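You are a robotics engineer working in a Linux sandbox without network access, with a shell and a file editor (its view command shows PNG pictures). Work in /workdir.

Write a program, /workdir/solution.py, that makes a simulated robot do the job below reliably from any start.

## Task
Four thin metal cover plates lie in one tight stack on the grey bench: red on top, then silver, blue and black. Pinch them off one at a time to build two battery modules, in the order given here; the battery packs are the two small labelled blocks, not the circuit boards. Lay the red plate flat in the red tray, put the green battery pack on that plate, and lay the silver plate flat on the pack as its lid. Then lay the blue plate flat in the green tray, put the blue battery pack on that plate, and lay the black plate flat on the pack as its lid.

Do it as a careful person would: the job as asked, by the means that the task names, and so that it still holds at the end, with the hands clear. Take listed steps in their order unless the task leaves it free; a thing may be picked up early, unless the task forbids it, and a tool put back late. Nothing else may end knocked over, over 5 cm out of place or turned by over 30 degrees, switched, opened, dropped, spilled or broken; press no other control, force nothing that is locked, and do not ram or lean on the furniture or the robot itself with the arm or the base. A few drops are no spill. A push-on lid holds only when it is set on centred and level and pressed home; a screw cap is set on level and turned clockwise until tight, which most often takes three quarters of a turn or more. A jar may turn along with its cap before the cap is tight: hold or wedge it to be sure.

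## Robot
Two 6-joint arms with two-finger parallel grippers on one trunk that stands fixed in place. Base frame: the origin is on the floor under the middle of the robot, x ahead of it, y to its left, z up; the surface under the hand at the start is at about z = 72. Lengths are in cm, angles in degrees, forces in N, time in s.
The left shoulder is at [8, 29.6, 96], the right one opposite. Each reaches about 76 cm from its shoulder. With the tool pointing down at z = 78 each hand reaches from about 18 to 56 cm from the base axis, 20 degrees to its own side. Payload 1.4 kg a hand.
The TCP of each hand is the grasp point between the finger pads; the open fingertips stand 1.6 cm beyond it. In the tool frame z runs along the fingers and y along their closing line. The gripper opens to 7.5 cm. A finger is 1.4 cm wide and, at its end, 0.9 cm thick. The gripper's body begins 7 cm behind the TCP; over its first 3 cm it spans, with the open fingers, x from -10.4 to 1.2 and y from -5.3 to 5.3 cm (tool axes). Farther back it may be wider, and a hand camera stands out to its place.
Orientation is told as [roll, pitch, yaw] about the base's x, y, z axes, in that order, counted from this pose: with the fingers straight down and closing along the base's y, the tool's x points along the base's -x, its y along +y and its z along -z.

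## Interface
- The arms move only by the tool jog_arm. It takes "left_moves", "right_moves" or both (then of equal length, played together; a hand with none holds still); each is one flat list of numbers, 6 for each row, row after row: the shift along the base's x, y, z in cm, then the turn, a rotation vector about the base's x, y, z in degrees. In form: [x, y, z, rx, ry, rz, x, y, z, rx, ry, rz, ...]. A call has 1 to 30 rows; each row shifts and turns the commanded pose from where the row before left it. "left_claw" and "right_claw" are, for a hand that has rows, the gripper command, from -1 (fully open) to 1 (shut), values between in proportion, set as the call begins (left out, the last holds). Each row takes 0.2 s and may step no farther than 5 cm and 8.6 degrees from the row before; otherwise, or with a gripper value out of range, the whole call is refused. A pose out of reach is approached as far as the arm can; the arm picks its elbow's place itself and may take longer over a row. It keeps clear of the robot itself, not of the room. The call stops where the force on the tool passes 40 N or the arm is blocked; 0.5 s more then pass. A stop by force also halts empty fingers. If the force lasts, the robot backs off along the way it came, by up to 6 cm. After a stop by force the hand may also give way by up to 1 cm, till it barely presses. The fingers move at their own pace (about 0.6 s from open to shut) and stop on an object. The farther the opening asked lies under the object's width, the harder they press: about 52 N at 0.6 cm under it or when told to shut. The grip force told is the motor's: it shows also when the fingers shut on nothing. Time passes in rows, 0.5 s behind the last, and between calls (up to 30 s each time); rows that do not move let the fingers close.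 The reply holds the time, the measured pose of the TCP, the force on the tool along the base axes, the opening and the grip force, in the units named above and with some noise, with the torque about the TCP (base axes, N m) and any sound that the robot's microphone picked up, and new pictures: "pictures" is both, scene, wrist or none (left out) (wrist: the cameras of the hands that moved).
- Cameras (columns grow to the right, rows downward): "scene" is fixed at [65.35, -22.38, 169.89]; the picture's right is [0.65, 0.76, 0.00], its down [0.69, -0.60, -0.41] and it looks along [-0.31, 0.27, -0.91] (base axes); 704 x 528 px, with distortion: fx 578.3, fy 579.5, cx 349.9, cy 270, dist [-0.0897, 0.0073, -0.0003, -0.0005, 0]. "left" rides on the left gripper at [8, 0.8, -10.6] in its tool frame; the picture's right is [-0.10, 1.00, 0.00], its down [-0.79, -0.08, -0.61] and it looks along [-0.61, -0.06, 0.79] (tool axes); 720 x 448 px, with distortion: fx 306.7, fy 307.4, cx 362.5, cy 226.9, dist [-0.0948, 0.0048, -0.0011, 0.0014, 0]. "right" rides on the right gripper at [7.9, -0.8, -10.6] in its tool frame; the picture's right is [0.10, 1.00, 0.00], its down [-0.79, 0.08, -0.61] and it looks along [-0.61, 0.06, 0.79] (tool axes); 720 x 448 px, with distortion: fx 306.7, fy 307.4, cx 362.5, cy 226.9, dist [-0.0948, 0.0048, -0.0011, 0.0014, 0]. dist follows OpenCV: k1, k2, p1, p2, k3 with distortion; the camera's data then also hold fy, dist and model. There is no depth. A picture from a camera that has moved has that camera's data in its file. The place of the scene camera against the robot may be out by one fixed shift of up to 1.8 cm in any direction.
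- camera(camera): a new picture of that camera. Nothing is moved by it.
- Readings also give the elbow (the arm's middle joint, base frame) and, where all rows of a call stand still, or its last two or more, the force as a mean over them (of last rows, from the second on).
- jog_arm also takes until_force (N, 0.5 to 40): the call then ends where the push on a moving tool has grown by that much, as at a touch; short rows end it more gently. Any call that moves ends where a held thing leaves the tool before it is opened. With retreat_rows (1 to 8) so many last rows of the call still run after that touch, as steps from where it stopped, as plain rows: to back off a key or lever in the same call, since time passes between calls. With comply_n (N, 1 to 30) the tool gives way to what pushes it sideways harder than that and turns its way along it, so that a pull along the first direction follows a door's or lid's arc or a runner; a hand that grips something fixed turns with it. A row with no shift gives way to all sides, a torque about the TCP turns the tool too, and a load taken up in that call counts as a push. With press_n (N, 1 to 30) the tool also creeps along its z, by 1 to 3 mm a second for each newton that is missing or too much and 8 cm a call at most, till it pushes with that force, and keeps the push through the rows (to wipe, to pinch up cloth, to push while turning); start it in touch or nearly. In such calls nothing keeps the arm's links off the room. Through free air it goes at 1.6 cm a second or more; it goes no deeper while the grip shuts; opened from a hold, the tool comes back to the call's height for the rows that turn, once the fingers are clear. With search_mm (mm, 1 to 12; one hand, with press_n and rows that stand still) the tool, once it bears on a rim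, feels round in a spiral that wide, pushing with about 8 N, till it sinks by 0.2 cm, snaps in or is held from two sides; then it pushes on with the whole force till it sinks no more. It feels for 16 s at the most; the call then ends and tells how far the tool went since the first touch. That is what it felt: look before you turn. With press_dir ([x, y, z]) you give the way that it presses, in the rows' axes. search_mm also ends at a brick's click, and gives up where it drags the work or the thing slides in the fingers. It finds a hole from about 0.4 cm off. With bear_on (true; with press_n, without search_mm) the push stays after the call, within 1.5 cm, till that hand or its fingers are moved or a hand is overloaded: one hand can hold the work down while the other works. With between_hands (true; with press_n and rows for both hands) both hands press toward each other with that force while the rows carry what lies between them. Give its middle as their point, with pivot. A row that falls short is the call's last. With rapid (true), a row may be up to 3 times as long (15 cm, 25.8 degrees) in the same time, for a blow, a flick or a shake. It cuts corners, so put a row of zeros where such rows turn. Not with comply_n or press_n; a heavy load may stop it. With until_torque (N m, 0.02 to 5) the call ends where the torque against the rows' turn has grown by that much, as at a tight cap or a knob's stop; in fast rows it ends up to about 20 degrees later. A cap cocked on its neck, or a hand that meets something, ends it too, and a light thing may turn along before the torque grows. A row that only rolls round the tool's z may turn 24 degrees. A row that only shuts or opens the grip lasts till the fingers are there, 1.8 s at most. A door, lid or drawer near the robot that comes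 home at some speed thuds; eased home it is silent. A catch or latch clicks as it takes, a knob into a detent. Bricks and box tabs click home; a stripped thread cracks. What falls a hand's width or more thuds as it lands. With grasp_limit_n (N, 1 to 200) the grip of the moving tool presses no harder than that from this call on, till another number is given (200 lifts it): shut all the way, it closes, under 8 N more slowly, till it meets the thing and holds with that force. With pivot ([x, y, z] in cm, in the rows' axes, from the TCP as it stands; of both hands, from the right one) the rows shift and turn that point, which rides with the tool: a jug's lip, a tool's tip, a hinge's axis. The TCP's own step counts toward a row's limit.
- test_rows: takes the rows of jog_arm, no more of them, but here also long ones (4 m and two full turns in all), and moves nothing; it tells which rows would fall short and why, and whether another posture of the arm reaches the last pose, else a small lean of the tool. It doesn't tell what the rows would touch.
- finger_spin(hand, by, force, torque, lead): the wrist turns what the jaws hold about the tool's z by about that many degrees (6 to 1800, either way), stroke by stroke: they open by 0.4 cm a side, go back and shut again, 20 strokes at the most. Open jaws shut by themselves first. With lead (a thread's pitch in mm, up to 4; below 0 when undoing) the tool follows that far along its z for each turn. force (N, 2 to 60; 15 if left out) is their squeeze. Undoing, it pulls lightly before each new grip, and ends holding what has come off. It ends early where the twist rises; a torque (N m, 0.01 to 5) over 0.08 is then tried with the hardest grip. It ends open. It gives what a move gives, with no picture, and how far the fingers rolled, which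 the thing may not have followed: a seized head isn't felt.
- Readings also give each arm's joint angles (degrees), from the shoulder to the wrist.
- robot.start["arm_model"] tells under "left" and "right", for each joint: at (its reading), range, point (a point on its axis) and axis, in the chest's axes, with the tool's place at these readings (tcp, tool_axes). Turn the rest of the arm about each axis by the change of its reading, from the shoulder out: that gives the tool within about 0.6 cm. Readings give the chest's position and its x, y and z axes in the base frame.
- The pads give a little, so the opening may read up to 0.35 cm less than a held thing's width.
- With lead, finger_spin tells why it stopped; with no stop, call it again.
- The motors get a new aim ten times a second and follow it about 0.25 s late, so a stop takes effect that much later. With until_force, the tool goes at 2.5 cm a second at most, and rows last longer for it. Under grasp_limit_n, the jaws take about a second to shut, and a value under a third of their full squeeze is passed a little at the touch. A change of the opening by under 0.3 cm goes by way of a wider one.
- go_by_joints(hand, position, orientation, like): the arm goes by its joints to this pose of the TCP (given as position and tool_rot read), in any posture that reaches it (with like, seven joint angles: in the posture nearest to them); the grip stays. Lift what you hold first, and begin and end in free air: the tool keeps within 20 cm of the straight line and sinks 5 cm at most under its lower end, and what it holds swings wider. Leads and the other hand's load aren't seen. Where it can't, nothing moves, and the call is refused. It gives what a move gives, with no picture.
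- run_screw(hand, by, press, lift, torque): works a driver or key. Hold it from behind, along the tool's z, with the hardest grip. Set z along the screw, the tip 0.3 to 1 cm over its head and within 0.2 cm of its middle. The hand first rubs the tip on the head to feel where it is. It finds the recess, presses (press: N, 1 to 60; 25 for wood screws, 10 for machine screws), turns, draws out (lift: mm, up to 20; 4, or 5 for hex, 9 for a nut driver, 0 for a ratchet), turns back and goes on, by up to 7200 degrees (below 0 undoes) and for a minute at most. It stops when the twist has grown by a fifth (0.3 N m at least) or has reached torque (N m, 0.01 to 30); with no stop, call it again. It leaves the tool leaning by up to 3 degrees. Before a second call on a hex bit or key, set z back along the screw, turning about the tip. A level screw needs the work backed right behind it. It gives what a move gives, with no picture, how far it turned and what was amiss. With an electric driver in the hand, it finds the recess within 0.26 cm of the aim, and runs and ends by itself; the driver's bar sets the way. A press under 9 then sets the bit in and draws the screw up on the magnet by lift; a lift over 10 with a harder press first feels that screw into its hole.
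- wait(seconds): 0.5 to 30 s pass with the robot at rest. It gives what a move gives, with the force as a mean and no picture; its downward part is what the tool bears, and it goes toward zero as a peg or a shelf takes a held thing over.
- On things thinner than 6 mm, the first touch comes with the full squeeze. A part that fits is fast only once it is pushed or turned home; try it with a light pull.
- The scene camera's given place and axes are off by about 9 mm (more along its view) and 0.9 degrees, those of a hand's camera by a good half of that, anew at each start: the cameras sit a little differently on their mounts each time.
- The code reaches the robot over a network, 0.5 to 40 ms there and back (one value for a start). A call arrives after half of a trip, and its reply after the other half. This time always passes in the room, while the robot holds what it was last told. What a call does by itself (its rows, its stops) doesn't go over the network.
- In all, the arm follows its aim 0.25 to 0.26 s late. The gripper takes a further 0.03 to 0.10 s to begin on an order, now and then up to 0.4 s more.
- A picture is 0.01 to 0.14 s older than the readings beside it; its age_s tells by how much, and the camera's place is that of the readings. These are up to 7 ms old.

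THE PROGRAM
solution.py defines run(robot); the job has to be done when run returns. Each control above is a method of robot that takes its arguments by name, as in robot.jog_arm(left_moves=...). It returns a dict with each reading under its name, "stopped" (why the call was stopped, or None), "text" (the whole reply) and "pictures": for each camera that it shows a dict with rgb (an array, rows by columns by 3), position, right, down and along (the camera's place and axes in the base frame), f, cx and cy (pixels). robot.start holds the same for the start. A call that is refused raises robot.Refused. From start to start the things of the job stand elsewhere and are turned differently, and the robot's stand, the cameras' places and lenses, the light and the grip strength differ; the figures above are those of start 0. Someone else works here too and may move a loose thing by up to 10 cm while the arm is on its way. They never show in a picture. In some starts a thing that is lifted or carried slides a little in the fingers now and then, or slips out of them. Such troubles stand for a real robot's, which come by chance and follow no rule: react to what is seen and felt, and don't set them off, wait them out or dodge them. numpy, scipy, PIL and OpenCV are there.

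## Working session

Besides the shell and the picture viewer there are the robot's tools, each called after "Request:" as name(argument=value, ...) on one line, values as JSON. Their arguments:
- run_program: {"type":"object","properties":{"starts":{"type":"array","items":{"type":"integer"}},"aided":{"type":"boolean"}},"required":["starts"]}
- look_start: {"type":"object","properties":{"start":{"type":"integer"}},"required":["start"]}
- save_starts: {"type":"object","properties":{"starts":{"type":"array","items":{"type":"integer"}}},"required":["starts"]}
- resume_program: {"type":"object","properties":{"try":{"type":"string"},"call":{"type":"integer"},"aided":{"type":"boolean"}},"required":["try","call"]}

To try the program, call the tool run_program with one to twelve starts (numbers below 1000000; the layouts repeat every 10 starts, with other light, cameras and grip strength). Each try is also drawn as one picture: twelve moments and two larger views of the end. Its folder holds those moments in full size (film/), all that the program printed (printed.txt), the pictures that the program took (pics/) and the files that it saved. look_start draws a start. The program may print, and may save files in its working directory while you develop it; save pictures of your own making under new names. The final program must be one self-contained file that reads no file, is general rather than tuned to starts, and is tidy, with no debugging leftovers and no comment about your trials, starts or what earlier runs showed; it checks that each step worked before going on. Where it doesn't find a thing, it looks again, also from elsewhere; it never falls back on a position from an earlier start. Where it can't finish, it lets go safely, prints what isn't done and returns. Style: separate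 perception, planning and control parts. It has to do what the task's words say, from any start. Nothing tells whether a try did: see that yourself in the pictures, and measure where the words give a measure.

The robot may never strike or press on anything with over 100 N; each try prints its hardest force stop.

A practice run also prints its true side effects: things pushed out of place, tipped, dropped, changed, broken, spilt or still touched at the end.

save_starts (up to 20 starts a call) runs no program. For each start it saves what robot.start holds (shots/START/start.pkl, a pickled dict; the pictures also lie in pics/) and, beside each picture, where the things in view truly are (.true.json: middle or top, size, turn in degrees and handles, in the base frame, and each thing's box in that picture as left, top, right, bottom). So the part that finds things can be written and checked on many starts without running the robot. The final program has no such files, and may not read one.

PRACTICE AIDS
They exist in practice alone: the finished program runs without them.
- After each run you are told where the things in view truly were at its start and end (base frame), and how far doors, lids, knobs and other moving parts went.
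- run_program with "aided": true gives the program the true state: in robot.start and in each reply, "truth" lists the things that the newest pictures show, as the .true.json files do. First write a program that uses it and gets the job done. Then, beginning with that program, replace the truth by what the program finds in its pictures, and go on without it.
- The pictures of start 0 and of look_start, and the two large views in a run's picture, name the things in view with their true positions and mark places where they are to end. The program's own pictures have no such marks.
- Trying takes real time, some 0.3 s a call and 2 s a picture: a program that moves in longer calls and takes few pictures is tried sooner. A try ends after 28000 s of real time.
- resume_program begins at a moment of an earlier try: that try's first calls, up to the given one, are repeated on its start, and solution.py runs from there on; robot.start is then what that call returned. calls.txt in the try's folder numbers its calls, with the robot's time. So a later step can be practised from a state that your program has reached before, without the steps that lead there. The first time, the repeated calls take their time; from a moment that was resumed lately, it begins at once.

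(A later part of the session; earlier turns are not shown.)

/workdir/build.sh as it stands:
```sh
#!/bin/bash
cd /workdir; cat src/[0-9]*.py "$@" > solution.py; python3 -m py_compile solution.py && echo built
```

```bash
cd /workdir && ./build.sh && awk 'length>120' solution.py | wc -l; python3 -m pyflakes solution.py 2>&1 | head; grep -n 'print\|open(\|pickle\|truth\|import' solution.py; cat src/70_control.py
```

```text
built
0
python3.13: No module named pyflakes
9:from collections import Counter, defaultdict
10:from contextlib import suppress
11:from copy import copy
12:from dataclasses import dataclass, replace
13:from itertools import compress, product
15:import cv2
16:import numpy as np
17:from scipy.linalg import block_diag
18:from scipy.spatial.transform import Rotation
398:    def footprint(self, margin=0.0, spacing=0.3):
791:        points = self.pose @ self.shape.footprint(-0.3, spacing=0.8)
864:        points = thing.pose @ thing.shape.footprint(1.6)
871:        inner, outer = (pose @ thing.shape.footprint(margin) for margin in (-0.6, 0.3))
878:        points, slope = pose @ thing.shape.footprint(margin), np.zeros(2)
892:        grid = thing.shape.footprint(margin)
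1047:        colours = view.colours(view.project(plate.pose @ plate.shape.footprint(-0.4))[None])[0]
1221:            room = np.vstack([place @ PLATE.footprint(0.8), place @ ring(2.0, PLATE.opening + 2.2, 0.05, 0.0)])
1246:            room = spot @ thing.shape.footprint(margin)
1305:            if cost < lowest and not any(cluttered(pose @ thing.shape.footprint(0.8)) for pose in (halfway, end)):
1789:                print(setback)
1977:            print(setback)
1988:            print(f"The job cannot go on: {reason}.")
1991:            print(f"Not done: {thing} on {under}.")


# ---------------------------------------------------------------------------
# Control
# ---------------------------------------------------------------------------

class Arm:
    """Moves one hand to true poses, aiming each joint beyond its goal by what friction holds it back."""

    FRICTION = np.array([0.25, 0.65, 0.45, 0.3, 0.2, 0.2])
    GIVE = 0.05
    OBSTRUCTED = 0.7
    SHOULDER = np.array([0.0, 1.0, 0.0, 0.0, 0.0, 0.0])

    def __init__(self, robot, model):
        self.robot, self.model, self.chain, self.side = robot, model, model.chain, model.chain.side
        self.read(robot.start)
        self.aim, self.adrift = self.joints, True
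        self.lag, self.lag_joints, self.landings = np.zeros(6), np.zeros(6), 0

    def read(self, reading):
        self.reading = reading
        self.joints = self.chain.read_joints(reading)
        self.opening = reading[self.side + "_opening"]
        self.squeeze = reading[self.side + "_grasp_force"]

    def tool_at(self, joints):
        return self.chain.forward(joints)[0] @ Chain.TOOL_IN_HAND

    @property
    def hand(self):
        return self.model.hand(self.joints)

    @property
    def holds(self):
        return self.squeeze > 4 and self.opening > 1.5

    def joints_for(self, hand):
        joints = self.model.joints_for(hand)
        if joints is None or (joints < self.chain.limits[:, 0]).any() or (joints > self.chain.limits[:, 1]).any():
            raise Setback(f"a pose is out of the {self.side} arm's reach")
        return joints

    def jog(self, rows, **options):
        """Plays rows; tells what was amiss, if anything."""
        try:
            self.read(self.robot.jog_arm(**{self.side + "_moves": np.ravel(rows).tolist()}, **options))
        except self.robot.Refused as refusal:
            return str(refusal)
        return self.reading["stopped"] or "out of reach" in self.reading["text"] and "out of reach"

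    def send(self, aims, **options):
        """Commands these joint angles one after the other."""
        rows = []
        for aim in aims:
            step = self.tool_at(self.aim).step_to(self.tool_at(aim))
            count = int(max(np.linalg.norm(step[:3]) / 4.8, np.linalg.norm(step[3:]) / 8.3)) + 1
            rows += [step / count] * count
            self.aim = aim
        for first in range(0, len(rows), 30):
            held = self.holds
            fault = self.jog(rows[first:first + 30], **options)
            if fault:
                self.aim, self.adrift = self.joints, True
                raise Setback(f"the {self.side} arm stopped: {fault}")
            if held and not self.holds and not options:
                raise Setback(f"the {self.side} hand lost its load")

    def anchor(self):
        """Sets the robot's commanded pose outright, which is not known at the start and after a stop."""
        hand = self.chain.forward(self.aim)[0]
        yaw, pitch, roll = Rotation.from_matrix(hand.R).as_euler("ZYX", degrees=True)
        with suppress(self.robot.Refused):
            self.read(self.robot.go_by_joints(hand=self.side, position=self.tool_at(self.aim).p.tolist(),
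                                              orientation=[roll, pitch, yaw], like=np.insert(self.aim, 2, 0).tolist()))
            self.adrift = bool(self.reading["stopped"])

    def aims_along(self, path, speed):
        """Aims that ease along a path of joint angles at up to that many cm, or twice the degrees, a row."""
        tools = [self.tool_at(joints) for joints in path]
        steps = np.array([before.step_to(after) for before, after in zip(tools, tools[1:])])
        efforts = np.max([np.linalg.norm(steps[:, :3], axis=1), np.linalg.norm(steps[:, 3:], axis=1) / 2.2,
                          np.abs(np.diff(path, axis=0)).max(1) / 2], axis=0)
        marks = np.r_[0, np.cumsum(efforts + 1e-6)]
        shares = (1 - np.cos(np.linspace(0, np.pi, int(1.57 * marks[-1] / speed) + 4))) / 2
        joints = np.transpose([np.interp(shares * marks[-1], marks, angles) for angles in np.transpose(path)])
        senses = np.clip(np.diff(joints, axis=0) / np.diff(shares)[:, None] / 0.6, -1, 1)
        return list(joints[1:] + self.FRICTION * senses)

    def play(self, aims):
        """Commands aims and dwells on the last; the straighter the elbow gets, the longer it takes to settle."""
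        self.send(aims + aims[-1:] * int(np.interp(min(aim[2] for aim in aims), (30, 55), (12, 1))))

    def follow(self, path):
        """Swings along a path of joint angles."""
        self.play(self.aims_along(path, speed=4.5))

    def line(self, start, goal):
        """Joint angles along the straight line between two poses."""
        step = start.step_to(goal)
        return [self.joints_for(Pose(start.p + share * step[:3], rotation(share * step[3:]) @ start.R))
                for share in np.linspace(0, 1, 6)]

    def slide(self, *goals):
        """Goes through poses along straight lines, the last at a gentler pace."""
        aims = []
        for start, goal in zip((self.hand, *goals), goals):
            aims += self.aims_along(self.line(start, goal), speed=1.2 if goal is goals[-1] else 2.5)
        self.play(aims)

    def hop(self, goal):
        """Rises 2 cm over a pose and comes down on it, always alike, so that the joints lag alike."""
        joints = self.joints_for(goal)
        rise = self.joints_for(goal.raised(2)) - joints
        if not self.landings or np.abs(joints - self.lag_joints).max() > 8:
            self.lag, self.landings = -self.FRICTION * np.clip(rise / 0.6, -1, 1), 0
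        self.lag_joints = joints
        low = joints + self.lag
        top = low + rise - 1.2 * self.SHOULDER
        clear = self.aim + rise / 2 - 1.2 * self.SHOULDER
        descent = [low + share * rise for share in (0.75, 0.5, 0.25, 0, 0, 0)]
        self.send([clear, top, top, *descent, low - 0.65 * self.lag])
        return joints - self.joints

    def land(self, goal, higher, lower):
        """Hops onto a pose, learning the lag, until the hand rests no more than so much higher or lower.
        It gives up where something seems to hold the hand up."""
        held_up = 0
        for _ in range(20):
            shortfall = self.hop(goal)
            self.landings += 1
            self.lag = self.lag + shortfall * max(1 / self.landings, 0.25)
            height = self.hand.p[2] - goal.p[2]
            if -lower < height < higher and self.hand.distance(goal) < 0.28:
                return
            held_up = held_up + 1 if height > higher else 0
            if held_up > 4 or height > self.OBSTRUCTED:
                break
        self.landings = 0
        raise Setback(f"the {self.side} hand does not settle")

    def feel_down(self):
        """Lowers the hand, by the shoulder alone, until something bears it; tells how far the arm gives."""
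        step = 0.55 * self.SHOULDER / abs(self.chain.forward(self.joints)[1][2, 1])
        for _ in range(4):
            before = self.hand
            self.send([self.aim + step] * 2)
            if self.hand.p[2] > before.p[2] - 0.15:
                return self.GIVE * (self.aim - self.joints - self.FRICTION) @ self.SHOULDER
        raise Setback(f"the {self.side} hand felt nothing beneath it")

    def rub(self, shift):
        """Moves the hand by this shift, aiming farther by what it will lag, while the shoulder bears down."""
        goal = self.hand.shifted(shift * (1 + 0.5 / np.linalg.norm(shift)))
        aims = self.aims_along(self.line(self.hand, goal), speed=0.6)
        self.send([aim + 0.9 * self.SHOULDER for aim in aims + aims[-1:]])

    def relax(self):
        """Takes the push off the shoulder."""
        self.send([self.aim + self.SHOULDER * (self.joints - self.aim - 0.3)] * 2)

    def lift(self, height):
        """Rises from a touch, at first by the shoulder alone so as to drag nothing along."""
        goal = self.hand.raised(height)
        self.send([self.aim + self.SHOULDER * (self.joints - self.aim - angle) for angle in (0.5, 1.0, 1.5)])
        self.slide(goal)

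    def set_opening(self, opening):
        claw = float(np.clip(1 - 2 * opening / FULL_OPENING, -1, 1))
        self.send([self.aim], **{self.side + "_claw": claw})
```

Request:
run_program(starts=[280,281,282,283,284,285,286,287,288,289])

```text
start 280: the program ran to its end; ended at 457 s after 248 calls; force stops 0; side effects: none; picture: runs/048_start280/film.png
truly, at the start (base frame, cm): aluminium plate middle [44.0, -27.0, 72.7], turned -90.0 degrees; red rework tray middle [46.4, 4.5, 73.2], turned 173.0 degrees; battery pack middle [43.0, 22.5, 73.1], turned -158.0 degrees; aluminium plate middle [44.0, -27.0, 72.5], turned -90.0 degrees; aluminium plate middle [44.0, -27.0, 72.3], turned -90.0 degrees; green pass tray middle [42.0, -13.0, 73.2], turned 0.0 degrees; battery pack middle [56.1, 25.4, 73.1], turned -132.0 degrees; aluminium plate middle [44.0, -27.0, 72.1], turned -90.0 degrees; circuit board middle [58.0, -27.0, 72.9], turned -86.0 degrees
truly, at the end (base frame, cm): aluminium plate middle [44.4, 4.5, 72.5], turned -67.0 degrees; red rework tray middle [46.1, 4.4, 73.2], turned 173.0 degrees; aluminium plate middle [44.4, 4.3, 74.9], turned -67.0 degrees; aluminium plate middle [42.0, -12.8, 72.5], turned -90.0 degrees; green pass tray middle [42.4, -13.0, 73.2], turned 0.0 degrees; battery pack middle [42.0, -12.9, 73.7], turned -180.0 degrees; aluminium plate middle [41.8, -12.6, 74.9], turned -88.0 degrees; flash button middle [59.2, -49.0, 77.2], slid to -0.0 (shut 0.0, open 0.4); test button middle [59.2, -44.0, 77.2], slid to -0.0 (shut 0.0, open 0.4); engrave button middle [65.0, 45.0, 78.7], slid to -0.0 (shut 0.0, open 0.4); main switch middle [65.0, 55.0, 79.1], turned to 0.0 degrees (shut 0.0, open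 90.0); inspect button middle [65.0, 37.0, 78.7], slid to -0.0 (shut 0.0, open 0.4); circuit board middle [58.0, -27.0, 72.9], turned -86.0 degrees; tester lid clamp middle [67.1, -61.8, 81.7], turned to 90.0 degrees (shut 0.0, open 90.0); hex key middle [65.5, -31.0, 72.2], turned -85.0 degrees; tester lid middle [72.8, -52.0, 80.0], turned to -0.0 degrees (shut 0.0, open 100.0)
truly, parts that move: engrave button slides from 0 (shut) to 4 (open) mm: -0 at the start, -0 to -0 on the way, -0 at the end; main switch turns from 0 (shut) to 90 (open) degrees: 0 at the start, 0 to 0 on the way, 0 at the end; inspect button slides from 0 (shut) to 4 (open) mm: -0 at the start, -0 to -0 on the way, -0 at the end; flash button slides from 0 (shut) to 4 (open) mm: -0 at the start, -0 to -0 on the way, -0 at the end; test button slides from 0 (shut) to 4 (open) mm: -0 at the start, -0 to -0 on the way, -0 at the end; tester lid clamp turns from 0 (shut) to 90 (open) degrees: 90 at the start, 90 to 90 on the way, 90 at the end; reset button slides from 0 (shut) to 4 (open) mm: -0 at the start, -0 to -0 on the way, -0 at the end; kitchen scale tare button slides from 0 (shut) to 2 (open) mm: -0 at the start, -0 to -0 on the way, -0 at the end

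start 281: the program ran to its end; ended at 531 s after 279 calls; force stops 0; side effects: none; picture: runs/048_start281/film.png
truly, at the start (base frame, cm): aluminium plate middle [44.0, -27.0, 72.7], turned -90.0 degrees; red rework tray middle [33.6, 4.8, 73.2], turned -2.0 degrees; battery pack middle [47.9, 22.4, 73.1], turned 20.0 degrees; aluminium plate middle [44.0, -27.0, 72.5], turned -90.0 degrees; aluminium plate middle [44.0, -27.0, 72.3], turned -90.0 degrees; green pass tray middle [42.0, -13.0, 73.2], turned 0.0 degrees; battery pack middle [53.3, 5.0, 73.1], turned 2.0 degrees; aluminium plate middle [44.0, -27.0, 72.1], turned -90.0 degrees; circuit board middle [58.0, -27.0, 72.9], turned -86.0 degrees; test button middle [59.2, -44.0, 77.2], slid to -0.0 (shut 0.0, open 0.4); hex key middle [65.5, -31.0, 72.2], turned -85.0 degrees; flash button middle [59.2, -49.0, 77.2], slid to -0.0 (shut 0.0, open 0.4)
truly, at the end (base frame, cm): aluminium plate middle [33.4, 5.2, 72.5], turned -92.0 degrees; red rework tray middle [33.6, 4.8, 73.2], turned -2.0 degrees; aluminium plate middle [32.8, 5.6, 74.9], turned -93.0 degrees; aluminium plate middle [43.8, -13.0, 72.5], turned -91.0 degrees; green pass tray middle [42.0, -13.0, 73.2], turned 0.0 degrees; battery pack middle [43.9, -13.0, 73.7], turned -2.0 degrees; aluminium plate middle [43.8, -12.7, 74.9], turned -91.0 degrees; circuit board middle [58.0, -27.0, 72.9], turned -86.0 degrees; tester lid clamp middle [67.1, -61.8, 81.7], turned to 90.0 degrees (shut 0.0, open 90.0); hex key middle [65.5, -31.0, 72.2], turned -85.0 degrees
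truly, parts that move: test button slides from 0 (shut) to 4 (open) mm: -0 at the start, -0 to -0 on the way, -0 at the end; flash button slides from 0 (shut) to 4 (open) mm: -0 at the start, -0 to -0 on the way, -0 at the end; engrave button slides from 0 (shut) to 4 (open) mm: -0 at the start, -0 to -0 on the way, -0 at the end; main switch turns from 0 (shut) to 90 (open) degrees: 0 at the start, 0 to 0 on the way, 0 at the end; inspect button slides from 0 (shut) to 4 (open) mm: -0 at the start, -0 to -0 on the way, -0 at the end; tester lid clamp turns from 0 (shut) to 90 (open) degrees: 90 at the start, 90 to 90 on the way, 90 at the end; tester lid turns from 0 (shut) to 100 (open) degrees: -0 at the start, -0 to -0 on the way, -0 at the end; kitchen scale tare button slides from 0 (shut) to 2 (open) mm: -0 at the start, -0 to -0 on the way, -0 at the end
the fingers did not close well on the green pack
the green pack has been moved
the right arm stopped: stopped in row 10 (right hand): the held thing left the tool; the commanded pose is now the measured one

start 282: the program ran to its end; ended at 461 s after 249 calls; force stops 0; side effects: none; picture: runs/048_start282/film.png
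truly, at the start (base frame, cm): aluminium plate middle [49.0, -27.0, 72.7], turned -90.0 degrees; red rework tray middle [42.8, 13.1, 73.2], turned 45.0 degrees; battery pack middle [42.9, 29.4, 73.1], turned 86.0 degrees; aluminium plate middle [49.0, -27.0, 72.5], turned -90.0 degrees; aluminium plate middle [49.0, -27.0, 72.3], turned -90.0 degrees; green pass tray middle [47.0, -13.0, 73.2], turned 0.0 degrees; battery pack middle [65.0, 20.9, 73.1], turned -110.0 degrees; aluminium plate middle [49.0, -27.0, 72.1], turned -90.0 degrees; circuit board middle [63.0, -27.0, 72.9], turned -86.0 degrees
truly, at the end (base frame, cm): red rework tray middle [42.8, 13.1, 73.2], turned 45.0 degrees; aluminium plate middle [39.8, 10.1, 74.9], turned -60.0 degrees; aluminium plate middle [45.1, -12.7, 72.5], turned -90.0 degrees; green pass tray middle [47.3, -13.0, 73.2], turned 0.0 degrees; battery pack middle [44.9, -12.9, 73.7], turned -180.0 degrees; aluminium plate middle [44.7, -12.7, 74.9], turned -90.0 degrees; flash button middle [64.2, -49.0, 77.2], slid to -0.0 (shut 0.0, open 0.4); test button middle [64.2, -44.0, 77.2], slid to -0.0 (shut 0.0, open 0.4); engrave button middle [70.0, 45.0, 78.7], slid to -0.0 (shut 0.0, open 0.4); main switch middle [70.0, 55.0, 79.1], turned to 0.0 degrees (shut 0.0, open 90.0); circuit board middle [63.0, -27.0, 72.9], turned -86.0 degrees; inspect button middle [70.0, 37.0, 78.7], slid to -0.0 (shut 0.0, open 0.4); tester lid clamp middle [72.1, -61.8, 81.7], turned to 90.0 degrees (shut 0.0, open 90.0)
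truly, parts that move: engrave button slides from 0 (shut) to 4 (open) mm: -0 at the start, -0 to -0 on the way, -0 at the end; main switch turns from 0 (shut) to 90 (open) degrees: 0 at the start, 0 to 0 on the way, 0 at the end; inspect button slides from 0 (shut) to 4 (open) mm: -0 at the start, -0 to -0 on the way, -0 at the end; flash button slides from 0 (shut) to 4 (open) mm: -0 at the start, -0 to -0 on the way, -0 at the end; test button slides from 0 (shut) to 4 (open) mm: -0 at the start, -0 to -0 on the way, -0 at the end; reset button slides from 0 (shut) to 4 (open) mm: -0 at the start, -0 to -0 on the way, -0 at the end; kitchen scale tare button slides from 0 (shut) to 2 (open) mm: -0 at the start, -0 to -0 on the way, -0 at the end; tester lid turns from 0 (shut) to 100 (open) degrees: -0 at the start, -0 to -0 on the way, -0 at the end

start 283: the program ran to its end; ended at 474 s after 255 calls; force stops 0; side effects: none; picture: runs/048_start283/film.png
truly, at the start (base frame, cm): aluminium plate middle [44.0, -22.0, 72.7], turned -90.0 degrees; red rework tray middle [32.7, 10.6, 73.2], turned 174.0 degrees; battery pack middle [29.0, 31.6, 73.1], turned 121.0 degrees; aluminium plate middle [44.0, -22.0, 72.5], turned -90.0 degrees; aluminium plate middle [44.0, -22.0, 72.3], turned -90.0 degrees; green pass tray middle [41.4, -6.1, 73.2], turned -178.0 degrees; battery pack middle [57.9, 16.7, 73.1], turned -116.0 degrees; aluminium plate middle [44.0, -22.0, 72.1], turned -90.0 degrees; circuit board middle [58.0, -22.0, 72.9], turned -86.0 degrees; hex key middle [65.5, -26.0, 72.2], turned -85.0 degrees; inspect button middle [65.0, 42.0, 78.7], slid to -0.0 (shut 0.0, open 0.4); test button middle [59.2, -39.0, 77.2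], slid to -0.0 (shut 0.0, open 0.4)
truly, at the end (base frame, cm): aluminium plate middle [31.1, 10.6, 72.5], turned -5.0 degrees; red rework tray middle [32.6, 10.5, 73.2], turned 174.0 degrees; aluminium plate middle [30.9, 10.8, 74.9], turned -5.0 degrees; aluminium plate middle [41.3, -6.0, 72.5], turned -88.0 degrees; green pass tray middle [41.7, -6.1, 73.2], turned -178.0 degrees; battery pack middle [41.0, -6.2, 73.7], turned -178.0 degrees; aluminium plate middle [40.7, -6.0, 74.9], turned -88.0 degrees; flash button middle [59.2, -44.0, 77.2], slid to -0.0 (shut 0.0, open 0.4); test button middle [59.2, -39.0, 77.2], slid to -0.0 (shut 0.0, open 0.4); inspect button middle [65.0, 42.0, 78.7], slid to -0.0 (shut 0.0, open 0.4); tester lid clamp middle [67.1, -56.8, 81.7], turned to 90.0 degrees (shut 0.0, open 90.0); circuit board middle [58.0, -22.0, 72.9], turned -86.0 degrees; tester lid middle [72.8, -47.0, 80.0], turned to -0.0 degrees (shut 0.0, open 100.0)
truly, parts that move: inspect button slides from 0 (shut) to 4 (open) mm: -0 at the start, -0 to -0 on the way, -0 at the end; test button slides from 0 (shut) to 4 (open) mm: -0 at the start, -0 to -0 on the way, -0 at the end; engrave button slides from 0 (shut) to 4 (open) mm: -0 at the start, -0 to -0 on the way, -0 at the end; main switch turns from 0 (shut) to 90 (open) degrees: 0 at the start, 0 to 0 on the way, 0 at the end; flash button slides from 0 (shut) to 4 (open) mm: -0 at the start, -0 to -0 on the way, -0 at the end; tester lid clamp turns from 0 (shut) to 90 (open) degrees: 90 at the start, 90 to 90 on the way, 90 at the end; tester lid turns from 0 (shut) to 100 (open) degrees: -0 at the start, -0 to -0 on the way, -0 at the end; reset button slides from 0 (shut) to 4 (open) mm: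 -0 at the start, -0 to -0 on the way, -0 at the end
the right arm stopped: stopped in row 10 (right hand): the held thing left the tool; the commanded pose is now the measured one

start 284: the program ran to its end; ended at 675 s after 312 calls; force stops 0; side effects: none; picture: runs/048_start284/film.png
truly, at the start (base frame, cm): aluminium plate middle [44.0, -27.0, 72.7], turned -90.0 degrees; red rework tray middle [36.7, 6.7, 73.2], turned 98.0 degrees; battery pack middle [45.4, 34.8, 73.1], turned -132.0 degrees; aluminium plate middle [44.0, -27.0, 72.5], turned -90.0 degrees; aluminium plate middle [44.0, -27.0, 72.3], turned -90.0 degrees; green pass tray middle [42.0, -13.0, 73.2], turned 0.0 degrees; battery pack middle [52.5, 16.1, 73.1], turned 24.0 degrees; aluminium plate middle [44.0, -27.0, 72.1], turned -90.0 degrees; test button middle [59.2, -44.0, 77.2], slid to -0.0 (shut 0.0, open 0.4); flash button middle [59.2, -49.0, 77.2], slid to -0.0 (shut 0.0, open 0.4); inspect button middle [65.0, 37.0, 78.7], slid to -0.0 (shut 0.0, open 0.4); circuit board middle [58.0, -27.0, 72.9], turned -86.0 degrees; engrave button middle [65.0, 45.0, 78.7], slid to -0.0 (shut 0.0, open 0.4)
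truly, at the end (base frame, cm): aluminium plate middle [36.7, 7.1, 72.5], turned -82.0 degrees; red rework tray middle [36.7, 6.7, 73.2], turned 98.0 degrees; aluminium plate middle [36.4, 7.5, 74.9], turned -81.0 degrees; aluminium plate middle [42.2, -12.7, 72.5], turned -90.0 degrees; green pass tray middle [41.9, -13.0, 73.2], turned 0.0 degrees; battery pack middle [41.9, -12.8, 73.7], turned 0.0 degrees; aluminium plate middle [42.1, -12.5, 74.9], turned -89.0 degrees; flash button middle [59.2, -49.0, 77.2], slid to -0.0 (shut 0.0, open 0.4); test button middle [59.2, -44.0, 77.2], slid to -0.0 (shut 0.0, open 0.4); engrave button middle [65.0, 45.0, 78.7], slid to -0.0 (shut 0.0, open 0.4); main switch middle [65.0, 55.0, 79.1], turned to 0.0 degrees (shut 0.0, open 90.0); circuit board middle [58.0, -27.0, 72.9], turned -86.0 degrees; inspect button middle [65.0, 37.0, 78.7], slid to -0.0 (shut 0.0, open 0.4); tester lid clamp middle [67.1, -61.8, 81.7], turned to 90.0 degrees (shut 0.0, open 90.0); hex key middle [65.5, -31.0, 72.2], turned -85.0 degrees; tester lid middle [72.8, -52.0, 80.0], turned to -0.0 degrees (shut 0.0, open 100.0)
truly, parts that move: test button slides from 0 (shut) to 4 (open) mm: -0 at the start, -0 to -0 on the way, -0 at the end; flash button slides from 0 (shut) to 4 (open) mm: -0 at the start, -0 to -0 on the way, -0 at the end; inspect button slides from 0 (shut) to 4 (open) mm: -0 at the start, -0 to -0 on the way, -0 at the end; engrave button slides from 0 (shut) to 4 (open) mm: -0 at the start, -0 to -0 on the way, -0 at the end; main switch turns from 0 (shut) to 90 (open) degrees: 0 at the start, 0 to 0 on the way, 0 at the end; tester lid clamp turns from 0 (shut) to 90 (open) degrees: 90 at the start, 90 to 90 on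 the way, 90 at the end; tester lid turns from 0 (shut) to 100 (open) degrees: -0 at the start, -0 to -0 on the way, -0 at the end; kitchen scale tare button slides from 0 (shut) to 2 (open) mm: -0 at the start, -0 to -0 on the way, -0 at the end
the left arm stopped: stopped in row 9 (left hand): the held thing left the tool; the commanded pose is now the measured one
the green pack has been moved

start 285: the program ran to its end; ended at 493 s after 269 calls; force stops 0; side effects: none; picture: runs/048_start285/film.png
truly, at the start (base frame, cm): aluminium plate middle [44.0, -27.0, 72.7], turned -90.0 degrees; red rework tray middle [36.2, 2.9, 73.2], turned 1.0 degrees; battery pack middle [33.4, 20.8, 73.1], turned 143.0 degrees; aluminium plate middle [44.0, -27.0, 72.5], turned -90.0 degrees; aluminium plate middle [44.0, -27.0, 72.3], turned -90.0 degrees; green pass tray middle [42.0, -13.0, 73.2], turned 0.0 degrees; battery pack middle [50.4, 22.6, 73.1], turned -68.0 degrees; aluminium plate middle [44.0, -27.0, 72.1], turned -90.0 degrees; inspect button middle [65.0, 37.0, 78.7], slid to -0.0 (shut 0.0, open 0.4); flash button middle [59.2, -49.0, 77.2], slid to -0.0 (shut 0.0, open 0.4); test button middle [59.2, -44.0, 77.2], slid to -0.0 (shut 0.0, open 0.4); engrave button middle [65.0, 45.0, 78.7], slid to -0.0 (shut 0.0, open 0.4); reset button middle [73.0, 34.5, 78.7], slid to -0.0 (shut 0.0, open 0.4); tester lid clamp middle [67.1, -61.8, 81.7], turned to 90.0 degrees (shut 0.0, open 90.0); circuit board middle [58.0, -27.0, 72.9], turned -86.0 degrees; tester lid middle [72.8, -52.0, 80.0], turned to -0.0 degrees (shut 0.0, open 100.0)
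truly, at the end (base frame, cm): aluminium plate middle [36.4, 2.8, 72.5], turned 1.0 degrees; red rework tray middle [36.2, 2.9, 73.2], turned 1.0 degrees; aluminium plate middle [36.1, 3.0, 74.9], turned 0.0 degrees; aluminium plate middle [42.0, -13.0, 72.5], turned -90.0 degrees; green pass tray middle [42.3, -13.0, 73.2], turned 0.0 degrees; battery pack middle [41.8, -13.3, 73.7], turned 179.0 degrees; aluminium plate middle [41.6, -13.1, 74.9], turned -90.0 degrees; flash button middle [59.2, -49.0, 77.2], slid to -0.0 (shut 0.0, open 0.4); engrave button middle [65.0, 45.0, 78.7], slid to -0.0 (shut 0.0, open 0.4); main switch middle [65.0, 55.0, 79.1], turned to 0.0 degrees (shut 0.0, open 90.0); inspect button middle [65.0, 37.0, 78.7], slid to -0.0 (shut 0.0, open 0.4); circuit board middle [58.0, -27.0, 72.9], turned -86.0 degrees; tester lid clamp middle [67.1, -61.8, 81.7], turned to 90.0 degrees (shut 0.0, open 90.0); hex key middle [65.5, -31.0, 72.2], turned -85.0 degrees; tester lid middle [72.8, -52.0, 80.0], turned to -0.0 degrees (shut 0.0, open 100.0)
truly, parts that move: inspect button slides from 0 (shut) to 4 (open) mm: -0 at the start, -0 to -0 on the way, -0 at the end; flash button slides from 0 (shut) to 4 (open) mm: -0 at the start, -0 to -0 on the way, -0 at the end; test button slides from 0 (shut) to 4 (open) mm: -0 at the start, -0 to -0 on the way, -0 at the end; engrave button slides from 0 (shut) to 4 (open) mm: -0 at the start, -0 to -0 on the way, -0 at the end; reset button slides from 0 (shut) to 4 (open) mm: -0 at the start, -0 to -0 on the way, -0 at the end; tester lid clamp turns from 0 (shut) to 90 (open) degrees: 90 at the start, 90 to 90 on the way, 90 at the end; tester lid turns from 0 (shut) to 100 (open) degrees: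 -0 at the start, -0 to -0 on the way, -0 at the end; main switch turns from 0 (shut) to 90 (open) degrees: 0 at the start, 0 to 0 on the way, 0 at the end
the left hand lost its load

start 286: the program ran to its end; ended at 477 s after 240 calls; force stops 0; side effects: none; picture: runs/048_start286/film.png
truly, at the start (base frame, cm): aluminium plate middle [44.0, -27.0, 72.7], turned -90.0 degrees; red rework tray middle [43.3, 8.1, 73.2], turned 19.0 degrees; battery pack middle [33.9, 29.2, 73.1], turned 43.0 degrees; aluminium plate middle [44.0, -27.0, 72.5], turned -90.0 degrees; aluminium plate middle [44.0, -27.0, 72.3], turned -90.0 degrees; green pass tray middle [47.2, -12.3, 73.2], turned -4.0 degrees; battery pack middle [60.3, 13.8, 73.1], turned -31.0 degrees; aluminium plate middle [44.0, -27.0, 72.1], turned -90.0 degrees; test button middle [59.2, -44.0, 77.2], slid to -0.0 (shut 0.0, open 0.4); flash button middle [59.2, -49.0, 77.2], slid to -0.0 (shut 0.0, open 0.4); inspect button middle [65.0, 37.0, 78.7], slid to -0.0 (shut 0.0, open 0.4); engrave button middle [65.0, 45.0, 78.7], slid to -0.0 (shut 0.0, open 0.4); circuit board middle [58.0, -27.0, 72.9], turned -86.0 degrees; reset button middle [73.0, 34.5, 78.7], slid to -0.0 (shut 0.0, open 0.4)
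truly, at the end (base frame, cm): aluminium plate middle [41.5, 7.3, 72.5], turned -56.0 degrees; red rework tray middle [43.1, 8.0, 73.2], turned 19.0 degrees; aluminium plate middle [41.5, 7.0, 74.9], turned -56.0 degrees; aluminium plate middle [45.3, -12.0, 72.5], turned -4.0 degrees; green pass tray middle [47.2, -11.9, 73.2], turned -4.0 degrees; battery pack middle [45.2, -12.2, 73.7], turned -94.0 degrees; aluminium plate middle [44.8, -12.3, 74.9], turned -4.0 degrees; flash button middle [59.2, -49.0, 77.2], slid to -0.0 (shut 0.0, open 0.4); test button middle [59.2, -44.0, 77.2], slid to -0.0 (shut 0.0, open 0.4); inspect button middle [65.0, 37.0, 78.7], slid to -0.0 (shut 0.0, open 0.4); circuit board middle [58.0, -27.0, 72.9], turned -86.0 degrees; tester lid clamp middle [67.1, -61.8, 81.7], turned to 90.0 degrees (shut 0.0, open 90.0); hex key middle [65.5, -31.0, 72.2], turned -85.0 degrees; tester lid middle [72.8, -52.0, 80.0], turned to -0.0 degrees (shut 0.0, open 100.0)
truly, parts that move: test button slides from 0 (shut) to 4 (open) mm: -0 at the start, -0 to -0 on the way, -0 at the end; flash button slides from 0 (shut) to 4 (open) mm: -0 at the start, -0 to -0 on the way, -0 at the end; inspect button slides from 0 (shut) to 4 (open) mm: -0 at the start, -0 to -0 on the way, -0 at the end; engrave button slides from 0 (shut) to 4 (open) mm: -0 at the start, -0 to -0 on the way, -0 at the end; reset button slides from 0 (shut) to 4 (open) mm: -0 at the start, -0 to -0 on the way, -0 at the end; main switch turns from 0 (shut) to 90 (open) degrees: 0 at the start, 0 to 0 on the way, 0 at the end; tester lid clamp turns from 0 (shut) to 90 (open) degrees: 90 at the start, 90 to 90 on the way, 90 at the end; kitchen scale tare button slides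 from 0 (shut) to 2 (open) mm: -0 at the start, -0 to -0 on the way, -0 at the end

start 287: the program ran to its end; ended at 604 s after 311 calls; force stops 0; side effects: none; picture: runs/048_start287/film.png
truly, at the start (base frame, cm): aluminium plate middle [44.0, -22.0, 72.7], turned -90.0 degrees; red rework tray middle [42.0, 7.0, 73.2], turned 0.0 degrees; battery pack middle [34.2, 20.5, 73.1], turned 45.0 degrees; aluminium plate middle [44.0, -22.0, 72.5], turned -90.0 degrees; aluminium plate middle [44.0, -22.0, 72.3], turned -90.0 degrees; green pass tray middle [42.0, -8.0, 73.2], turned 0.0 degrees; battery pack middle [50.3, 25.2, 73.1], turned -169.0 degrees; aluminium plate middle [44.0, -22.0, 72.1], turned -90.0 degrees; flash button middle [59.2, -44.0, 77.2], slid to -0.0 (shut 0.0, open 0.4); test button middle [59.2, -39.0, 77.2], slid to -0.0 (shut 0.0, open 0.4); tester lid clamp middle [67.1, -56.8, 81.7], turned to 90.0 degrees (shut 0.0, open 90.0); tester lid middle [72.8, -47.0, 80.0], turned to -0.0 degrees (shut 0.0, open 100.0); circuit board middle [58.0, -22.0, 72.9], turned -86.0 degrees; sprung pin bed middle [73.0, -47.0, 76.8], slid to -0.0 (shut 0.0, open 0.1); hex key middle [65.5, -26.0, 72.2], turned -85.0 degrees; inspect button middle [65.0, 42.0, 78.7], slid to -0.0 (shut 0.0, open 0.4)
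truly, at the end (base frame, cm): aluminium plate middle [41.6, 7.1, 72.5], turned -30.0 degrees; red rework tray middle [41.9, 6.7, 73.2], turned 0.0 degrees; aluminium plate middle [41.4, 7.4, 74.9], turned -30.0 degrees; aluminium plate middle [40.0, -7.9, 72.5], turned -91.0 degrees; green pass tray middle [42.2, -8.0, 73.2], turned 0.0 degrees; battery pack middle [40.0, -8.1, 73.7], turned 180.0 degrees; aluminium plate middle [39.8, -7.8, 74.9], turned -89.0 degrees; flash button middle [59.2, -44.0, 77.2], slid to -0.0 (shut 0.0, open 0.4); test button middle [59.2, -39.0, 77.2], slid to -0.0 (shut 0.0, open 0.4); engrave button middle [65.0, 50.0, 78.7], slid to -0.0 (shut 0.0, open 0.4); inspect button middle [65.0, 42.0, 78.7], slid to -0.0 (shut 0.0, open 0.4); main switch middle [65.0, 60.0, 79.1], turned to 0.0 degrees (shut 0.0, open 90.0); tester lid clamp middle [67.1, -56.8, 81.7], turned to 90.0 degrees (shut 0.0, open 90.0); circuit board middle [58.0, -22.0, 72.9], turned -86.0 degrees
truly, parts that move: flash button slides from 0 (shut) to 4 (open) mm: -0 at the start, -0 to -0 on the way, -0 at the end; test button slides from 0 (shut) to 4 (open) mm: -0 at the start, -0 to -0 on the way, -0 at the end; tester lid clamp turns from 0 (shut) to 90 (open) degrees: 90 at the start, 90 to 90 on the way, 90 at the end; tester lid turns from 0 (shut) to 100 (open) degrees: -0 at the start, -0 to -0 on the way, -0 at the end; sprung pin bed slides from 0 (shut) to 1 (open) mm: -0 at the start, -0 to -0 on the way, -0 at the end; inspect button slides from 0 (shut) to 4 (open) mm: -0 at the start, -0 to -0 on the way, -0 at the end; engrave button slides from 0 (shut) to 4 (open) mm: -0 at the start, -0 to -0 on the way, -0 at the end; main switch turns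 from 0 (shut) to 90 (open) degrees: 0 at the start, 0 to 0 on the way, 0 at the end
the right arm stopped: stopped in row 9 (right hand): the held thing left the tool; the commanded pose is now the measured one
the right arm stopped: stopped in row 6 (right hand): the held thing left the tool; the commanded pose is now the measured one
the right arm stopped: stopped in row 12 (right hand): the held thing left the tool; the commanded pose is now the measured one

start 288: the program ran to its end; ended at 487 s after 263 calls; force stops 0; side effects: none; picture: runs/048_start288/film.png
truly, at the start (base frame, cm): aluminium plate middle [44.0, -22.0, 72.7], turned -90.0 degrees; red rework tray middle [36.1, 9.8, 73.2], turned -171.0 degrees; battery pack middle [31.6, 26.1, 73.1], turned 63.0 degrees; aluminium plate middle [44.0, -22.0, 72.5], turned -90.0 degrees; aluminium plate middle [44.0, -22.0, 72.3], turned -90.0 degrees; green pass tray middle [46.3, -7.8, 73.2], turned 174.0 degrees; battery pack middle [53.2, 30.1, 73.1], turned -35.0 degrees; aluminium plate middle [44.0, -22.0, 72.1], turned -90.0 degrees; flash button middle [59.2, -44.0, 77.2], slid to -0.0 (shut 0.0, open 0.4); test button middle [59.2, -39.0, 77.2], slid to -0.0 (shut 0.0, open 0.4); tester lid clamp middle [67.1, -56.8, 81.7], turned to 90.0 degrees (shut 0.0, open 90.0); tester lid middle [72.8, -47.0, 80.0], turned to -0.0 degrees (shut 0.0, open 100.0); circuit board middle [58.0, -22.0, 72.9], turned -86.0 degrees; sprung pin bed middle [73.0, -47.0, 76.8], slid to -0.0 (shut 0.0, open 0.1); hex key middle [65.5, -26.0, 72.2], turned -85.0 degrees; inspect button middle [65.0, 42.0, 78.7], slid to -0.0 (shut 0.0, open 0.4)
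truly, at the end (base frame, cm): aluminium plate middle [36.4, 9.6, 72.5], turned -36.0 degrees; red rework tray middle [36.0, 9.7, 73.2], turned -171.0 degrees; battery pack middle [36.4, 9.8, 73.7], turned 54.0 degrees; aluminium plate middle [36.2, 10.1, 74.9], turned -36.0 degrees; aluminium plate middle [46.7, -8.0, 72.5], turned -6.0 degrees; green pass tray middle [46.3, -7.8, 73.2], turned 174.0 degrees; battery pack middle [46.6, -7.9, 73.7], turned -96.0 degrees; aluminium plate middle [46.6, -7.9, 74.9], turned -5.0 degrees; flash button middle [59.2, -44.0, 77.2], slid to -0.0 (shut 0.0, open 0.4); test button middle [59.2, -39.0, 77.2], slid to -0.0 (shut 0.0, open 0.4); engrave button middle [65.0, 50.0, 78.7], slid to -0.0 (shut 0.0, open 0.4); inspect button middle [65.0, 42.0, 78.7], slid to -0.0 (shut 0.0, open 0.4); main switch middle [65.0, 60.0, 79.1], turned to 0.0 degrees (shut 0.0, open 90.0); tester lid clamp middle [67.1, -56.8, 81.7], turned to 90.0 degrees (shut 0.0, open 90.0); circuit board middle [58.0, -22.0, 72.9], turned -86.0 degrees; tester lid middle [72.8, -47.0, 80.0], turned to -0.0 degrees (shut 0.0, open 100.0)
truly, parts that move: flash button slides from 0 (shut) to 4 (open) mm: -0 at the start, -0 to -0 on the way, -0 at the end; test button slides from 0 (shut) to 4 (open) mm: -0 at the start, -0 to -0 on the way, -0 at the end; tester lid clamp turns from 0 (shut) to 90 (open) degrees: 90 at the start, 90 to 90 on the way, 90 at the end; tester lid turns from 0 (shut) to 100 (open) degrees: -0 at the start, -0 to -0 on the way, -0 at the end; sprung pin bed slides from 0 (shut) to 1 (open) mm: -0 at the start, -0 to -0 on the way, -0 at the end; inspect button slides from 0 (shut) to 4 (open) mm: -0 at the start, -0 to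 -0 on the way, -0 at the end; engrave button slides from 0 (shut) to 4 (open) mm: -0 at the start, -0 to -0 on the way, -0 at the end; main switch turns from 0 (shut) to 90 (open) degrees: 0 at the start, 0 to 0 on the way, 0 at the end

start 289: the program ran to its end; ended at 557 s after 296 calls; force stops 0; side effects: none; picture: runs/048_start289/film.png
truly, at the start (base frame, cm): aluminium plate middle [44.0, -27.0, 72.7], turned -90.0 degrees; red rework tray middle [35.9, 5.1, 73.2], turned -179.0 degrees; battery pack middle [39.3, 19.9, 73.1], turned 152.0 degrees; aluminium plate middle [44.0, -27.0, 72.5], turned -90.0 degrees; aluminium plate middle [44.0, -27.0, 72.3], turned -90.0 degrees; green pass tray middle [36.6, -12.0, 73.2], turned 15.0 degrees; battery pack middle [62.1, 17.0, 73.1], turned 180.0 degrees; aluminium plate middle [44.0, -27.0, 72.1], turned -90.0 degrees; test button middle [59.2, -44.0, 77.2], slid to -0.0 (shut 0.0, open 0.4); flash button middle [59.2, -49.0, 77.2], slid to -0.0 (shut 0.0, open 0.4); circuit board middle [58.0, -27.0, 72.9], turned -86.0 degrees
truly, at the end (base frame, cm): aluminium plate middle [36.1, 5.0, 72.5], turned 1.0 degrees; red rework tray middle [35.8, 5.1, 73.2], turned -178.0 degrees; battery pack middle [36.1, 5.0, 73.7], turned 92.0 degrees; aluminium plate middle [36.3, 5.1, 74.9], turned 2.0 degrees; aluminium plate middle [34.7, -12.5, 72.5], turned -135.0 degrees; green pass tray middle [36.6, -12.1, 73.2], turned 15.0 degrees; battery pack middle [34.6, -12.6, 73.7], turned 135.0 degrees; aluminium plate middle [34.2, -12.6, 74.9], turned 45.0 degrees; flash button middle [59.2, -49.0, 77.2], slid to -0.0 (shut 0.0, open 0.4); engrave button middle [65.0,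 45.0, 78.7], slid to -0.0 (shut 0.0, open 0.4); main switch middle [65.0, 55.0, 79.1], turned to 0.0 degrees (shut 0.0, open 90.0); inspect button middle [65.0, 37.0, 78.7], slid to -0.0 (shut 0.0, open 0.4); circuit board middle [58.0, -27.0, 72.9], turned -86.0 degrees; tester lid clamp middle [67.1, -61.8, 81.7], turned to 90.0 degrees (shut 0.0, open 90.0); hex key middle [65.5, -31.0, 72.2], turned -85.0 degrees
truly, parts that move: test button slides from 0 (shut) to 4 (open) mm: -0 at the start, -0 to -0 on the way, -0 at the end; flash button slides from 0 (shut) to 4 (open) mm: -0 at the start, -0 to -0 on the way, -0 at the end; engrave button slides from 0 (shut) to 4 (open) mm: -0 at the start, -0 to -0 on the way, -0 at the end; main switch turns from 0 (shut) to 90 (open) degrees: 0 at the start, 0 to 0 on the way, 0 at the end; inspect button slides from 0 (shut) to 4 (open) mm: -0 at the start, -0 to -0 on the way, -0 at the end; tester lid clamp turns from 0 (shut) to 90 (open) degrees: 90 at the start, 90 to 90 on the way, 90 at the end; tester lid turns from 0 (shut) to 100 (open) degrees: -0 at the start, -0 to -0 on the way, -0 at the end; kitchen scale tare button slides from 0 (shut) to 2 (open) mm: -0 at the start, -0 to -0 on the way, -0 at the end
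the right arm stopped: stopped in row 8 (right hand): the held thing left the tool; the commanded pose is now the measured one
```

```bash
cd /workdir && cp solution.py bak/solution_048.py && ls runs/048_start282 runs/048_start282/film && ls runs/048_start282/pics | tail -8 && cat runs/048_start28*/printed.txt | sort | uniq -c
```

```text
runs/048_start282:
calls.txt
film
film.png
pics
printed.txt
solution.py

runs/048_start282/film:
00_0s.png
01_28s.png
02_59s.png
03_85s.png
04_110s.png
05_133s.png
06_170s.png
07_203s.png
08_260s.png
09_307s.png
10_393s.png
11_461s.png
268_right.json
268_right.png
277_right.json
277_right.png
281_left.json
281_left.png
284_right.json
284_right.png
      1 the fingers did not close well on the green pack
      2 the green pack has been moved
      1 the left arm stopped: stopped in row 9 (left hand): the held thing left the tool; the commanded pose is now the measured one
      1 the left hand lost its load
      2 the right arm stopped: stopped in row 10 (right hand): the held thing left the tool; the commanded pose is now the measured one
      1 the right arm stopped: stopped in row 12 (right hand): the held thing left the tool; the commanded pose is now the measured one
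      1 the right arm stopped: stopped in row 6 (right hand): the held thing left the tool; the commanded pose is now the measured one
      1 the right arm stopped: stopped in row 8 (right hand): the held thing left the tool; the commanded pose is now the measured one
      1 the right arm stopped: stopped in row 9 (right hand): the held thing left the tool; the commanded pose is now the measured one
```

View /workdir/runs/048_start282/film.png

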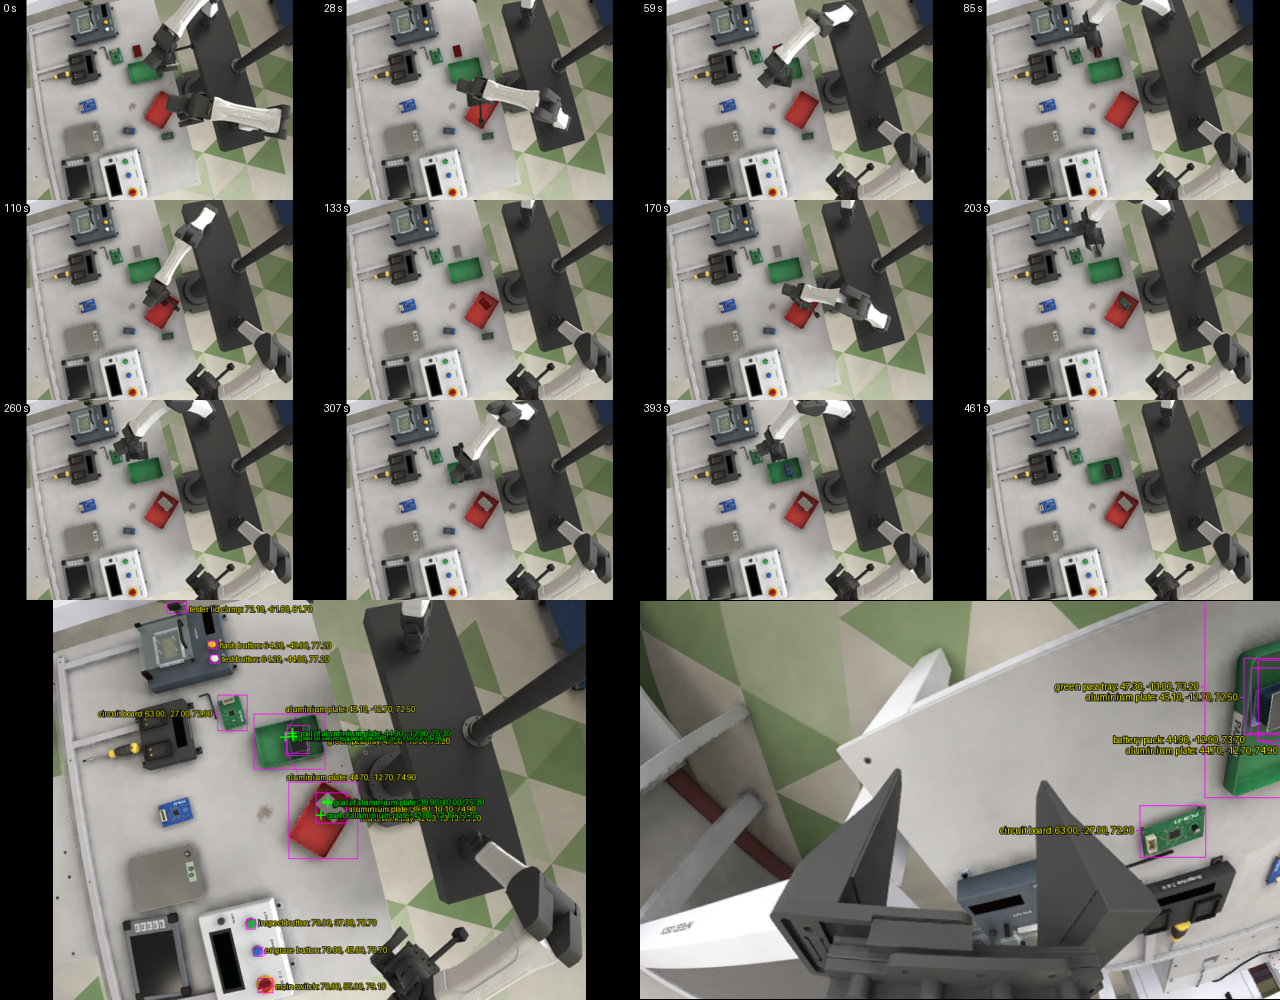

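```bash
cd /workdir && cat > dev/endsheet.py <<'E'
import glob,sys,cv2,numpy as np,os
run=sys.argv[1]; tiles=[]
for d in sorted(glob.glob(f'/workdir/runs/{run}_start*')):
    fs=sorted(glob.glob(d+'/pics/*.png'),key=lambda f:int(os.path.basename(f).split('_')[0]))[-2:]
    for f in fs:
        im=cv2.imread(f)[0:330,170:550]; im=cv2.resize(im,(330,287),interpolation=cv2.INTER_AREA)
        cv2.putText(im,d[-3:],(4,20),0,.7,(0,255,255),2); tiles.append(im)
while len(tiles)%4: tiles.append(np.zeros_like(tiles[0]))
cv2.imwrite('/workdir/pics/a.png',np.vstack([np.hstack(tiles[k:k+4]) for k in range(0,len(tiles),4)]))
E
python dev/endsheet.py 048
```

```text
(no output)
```

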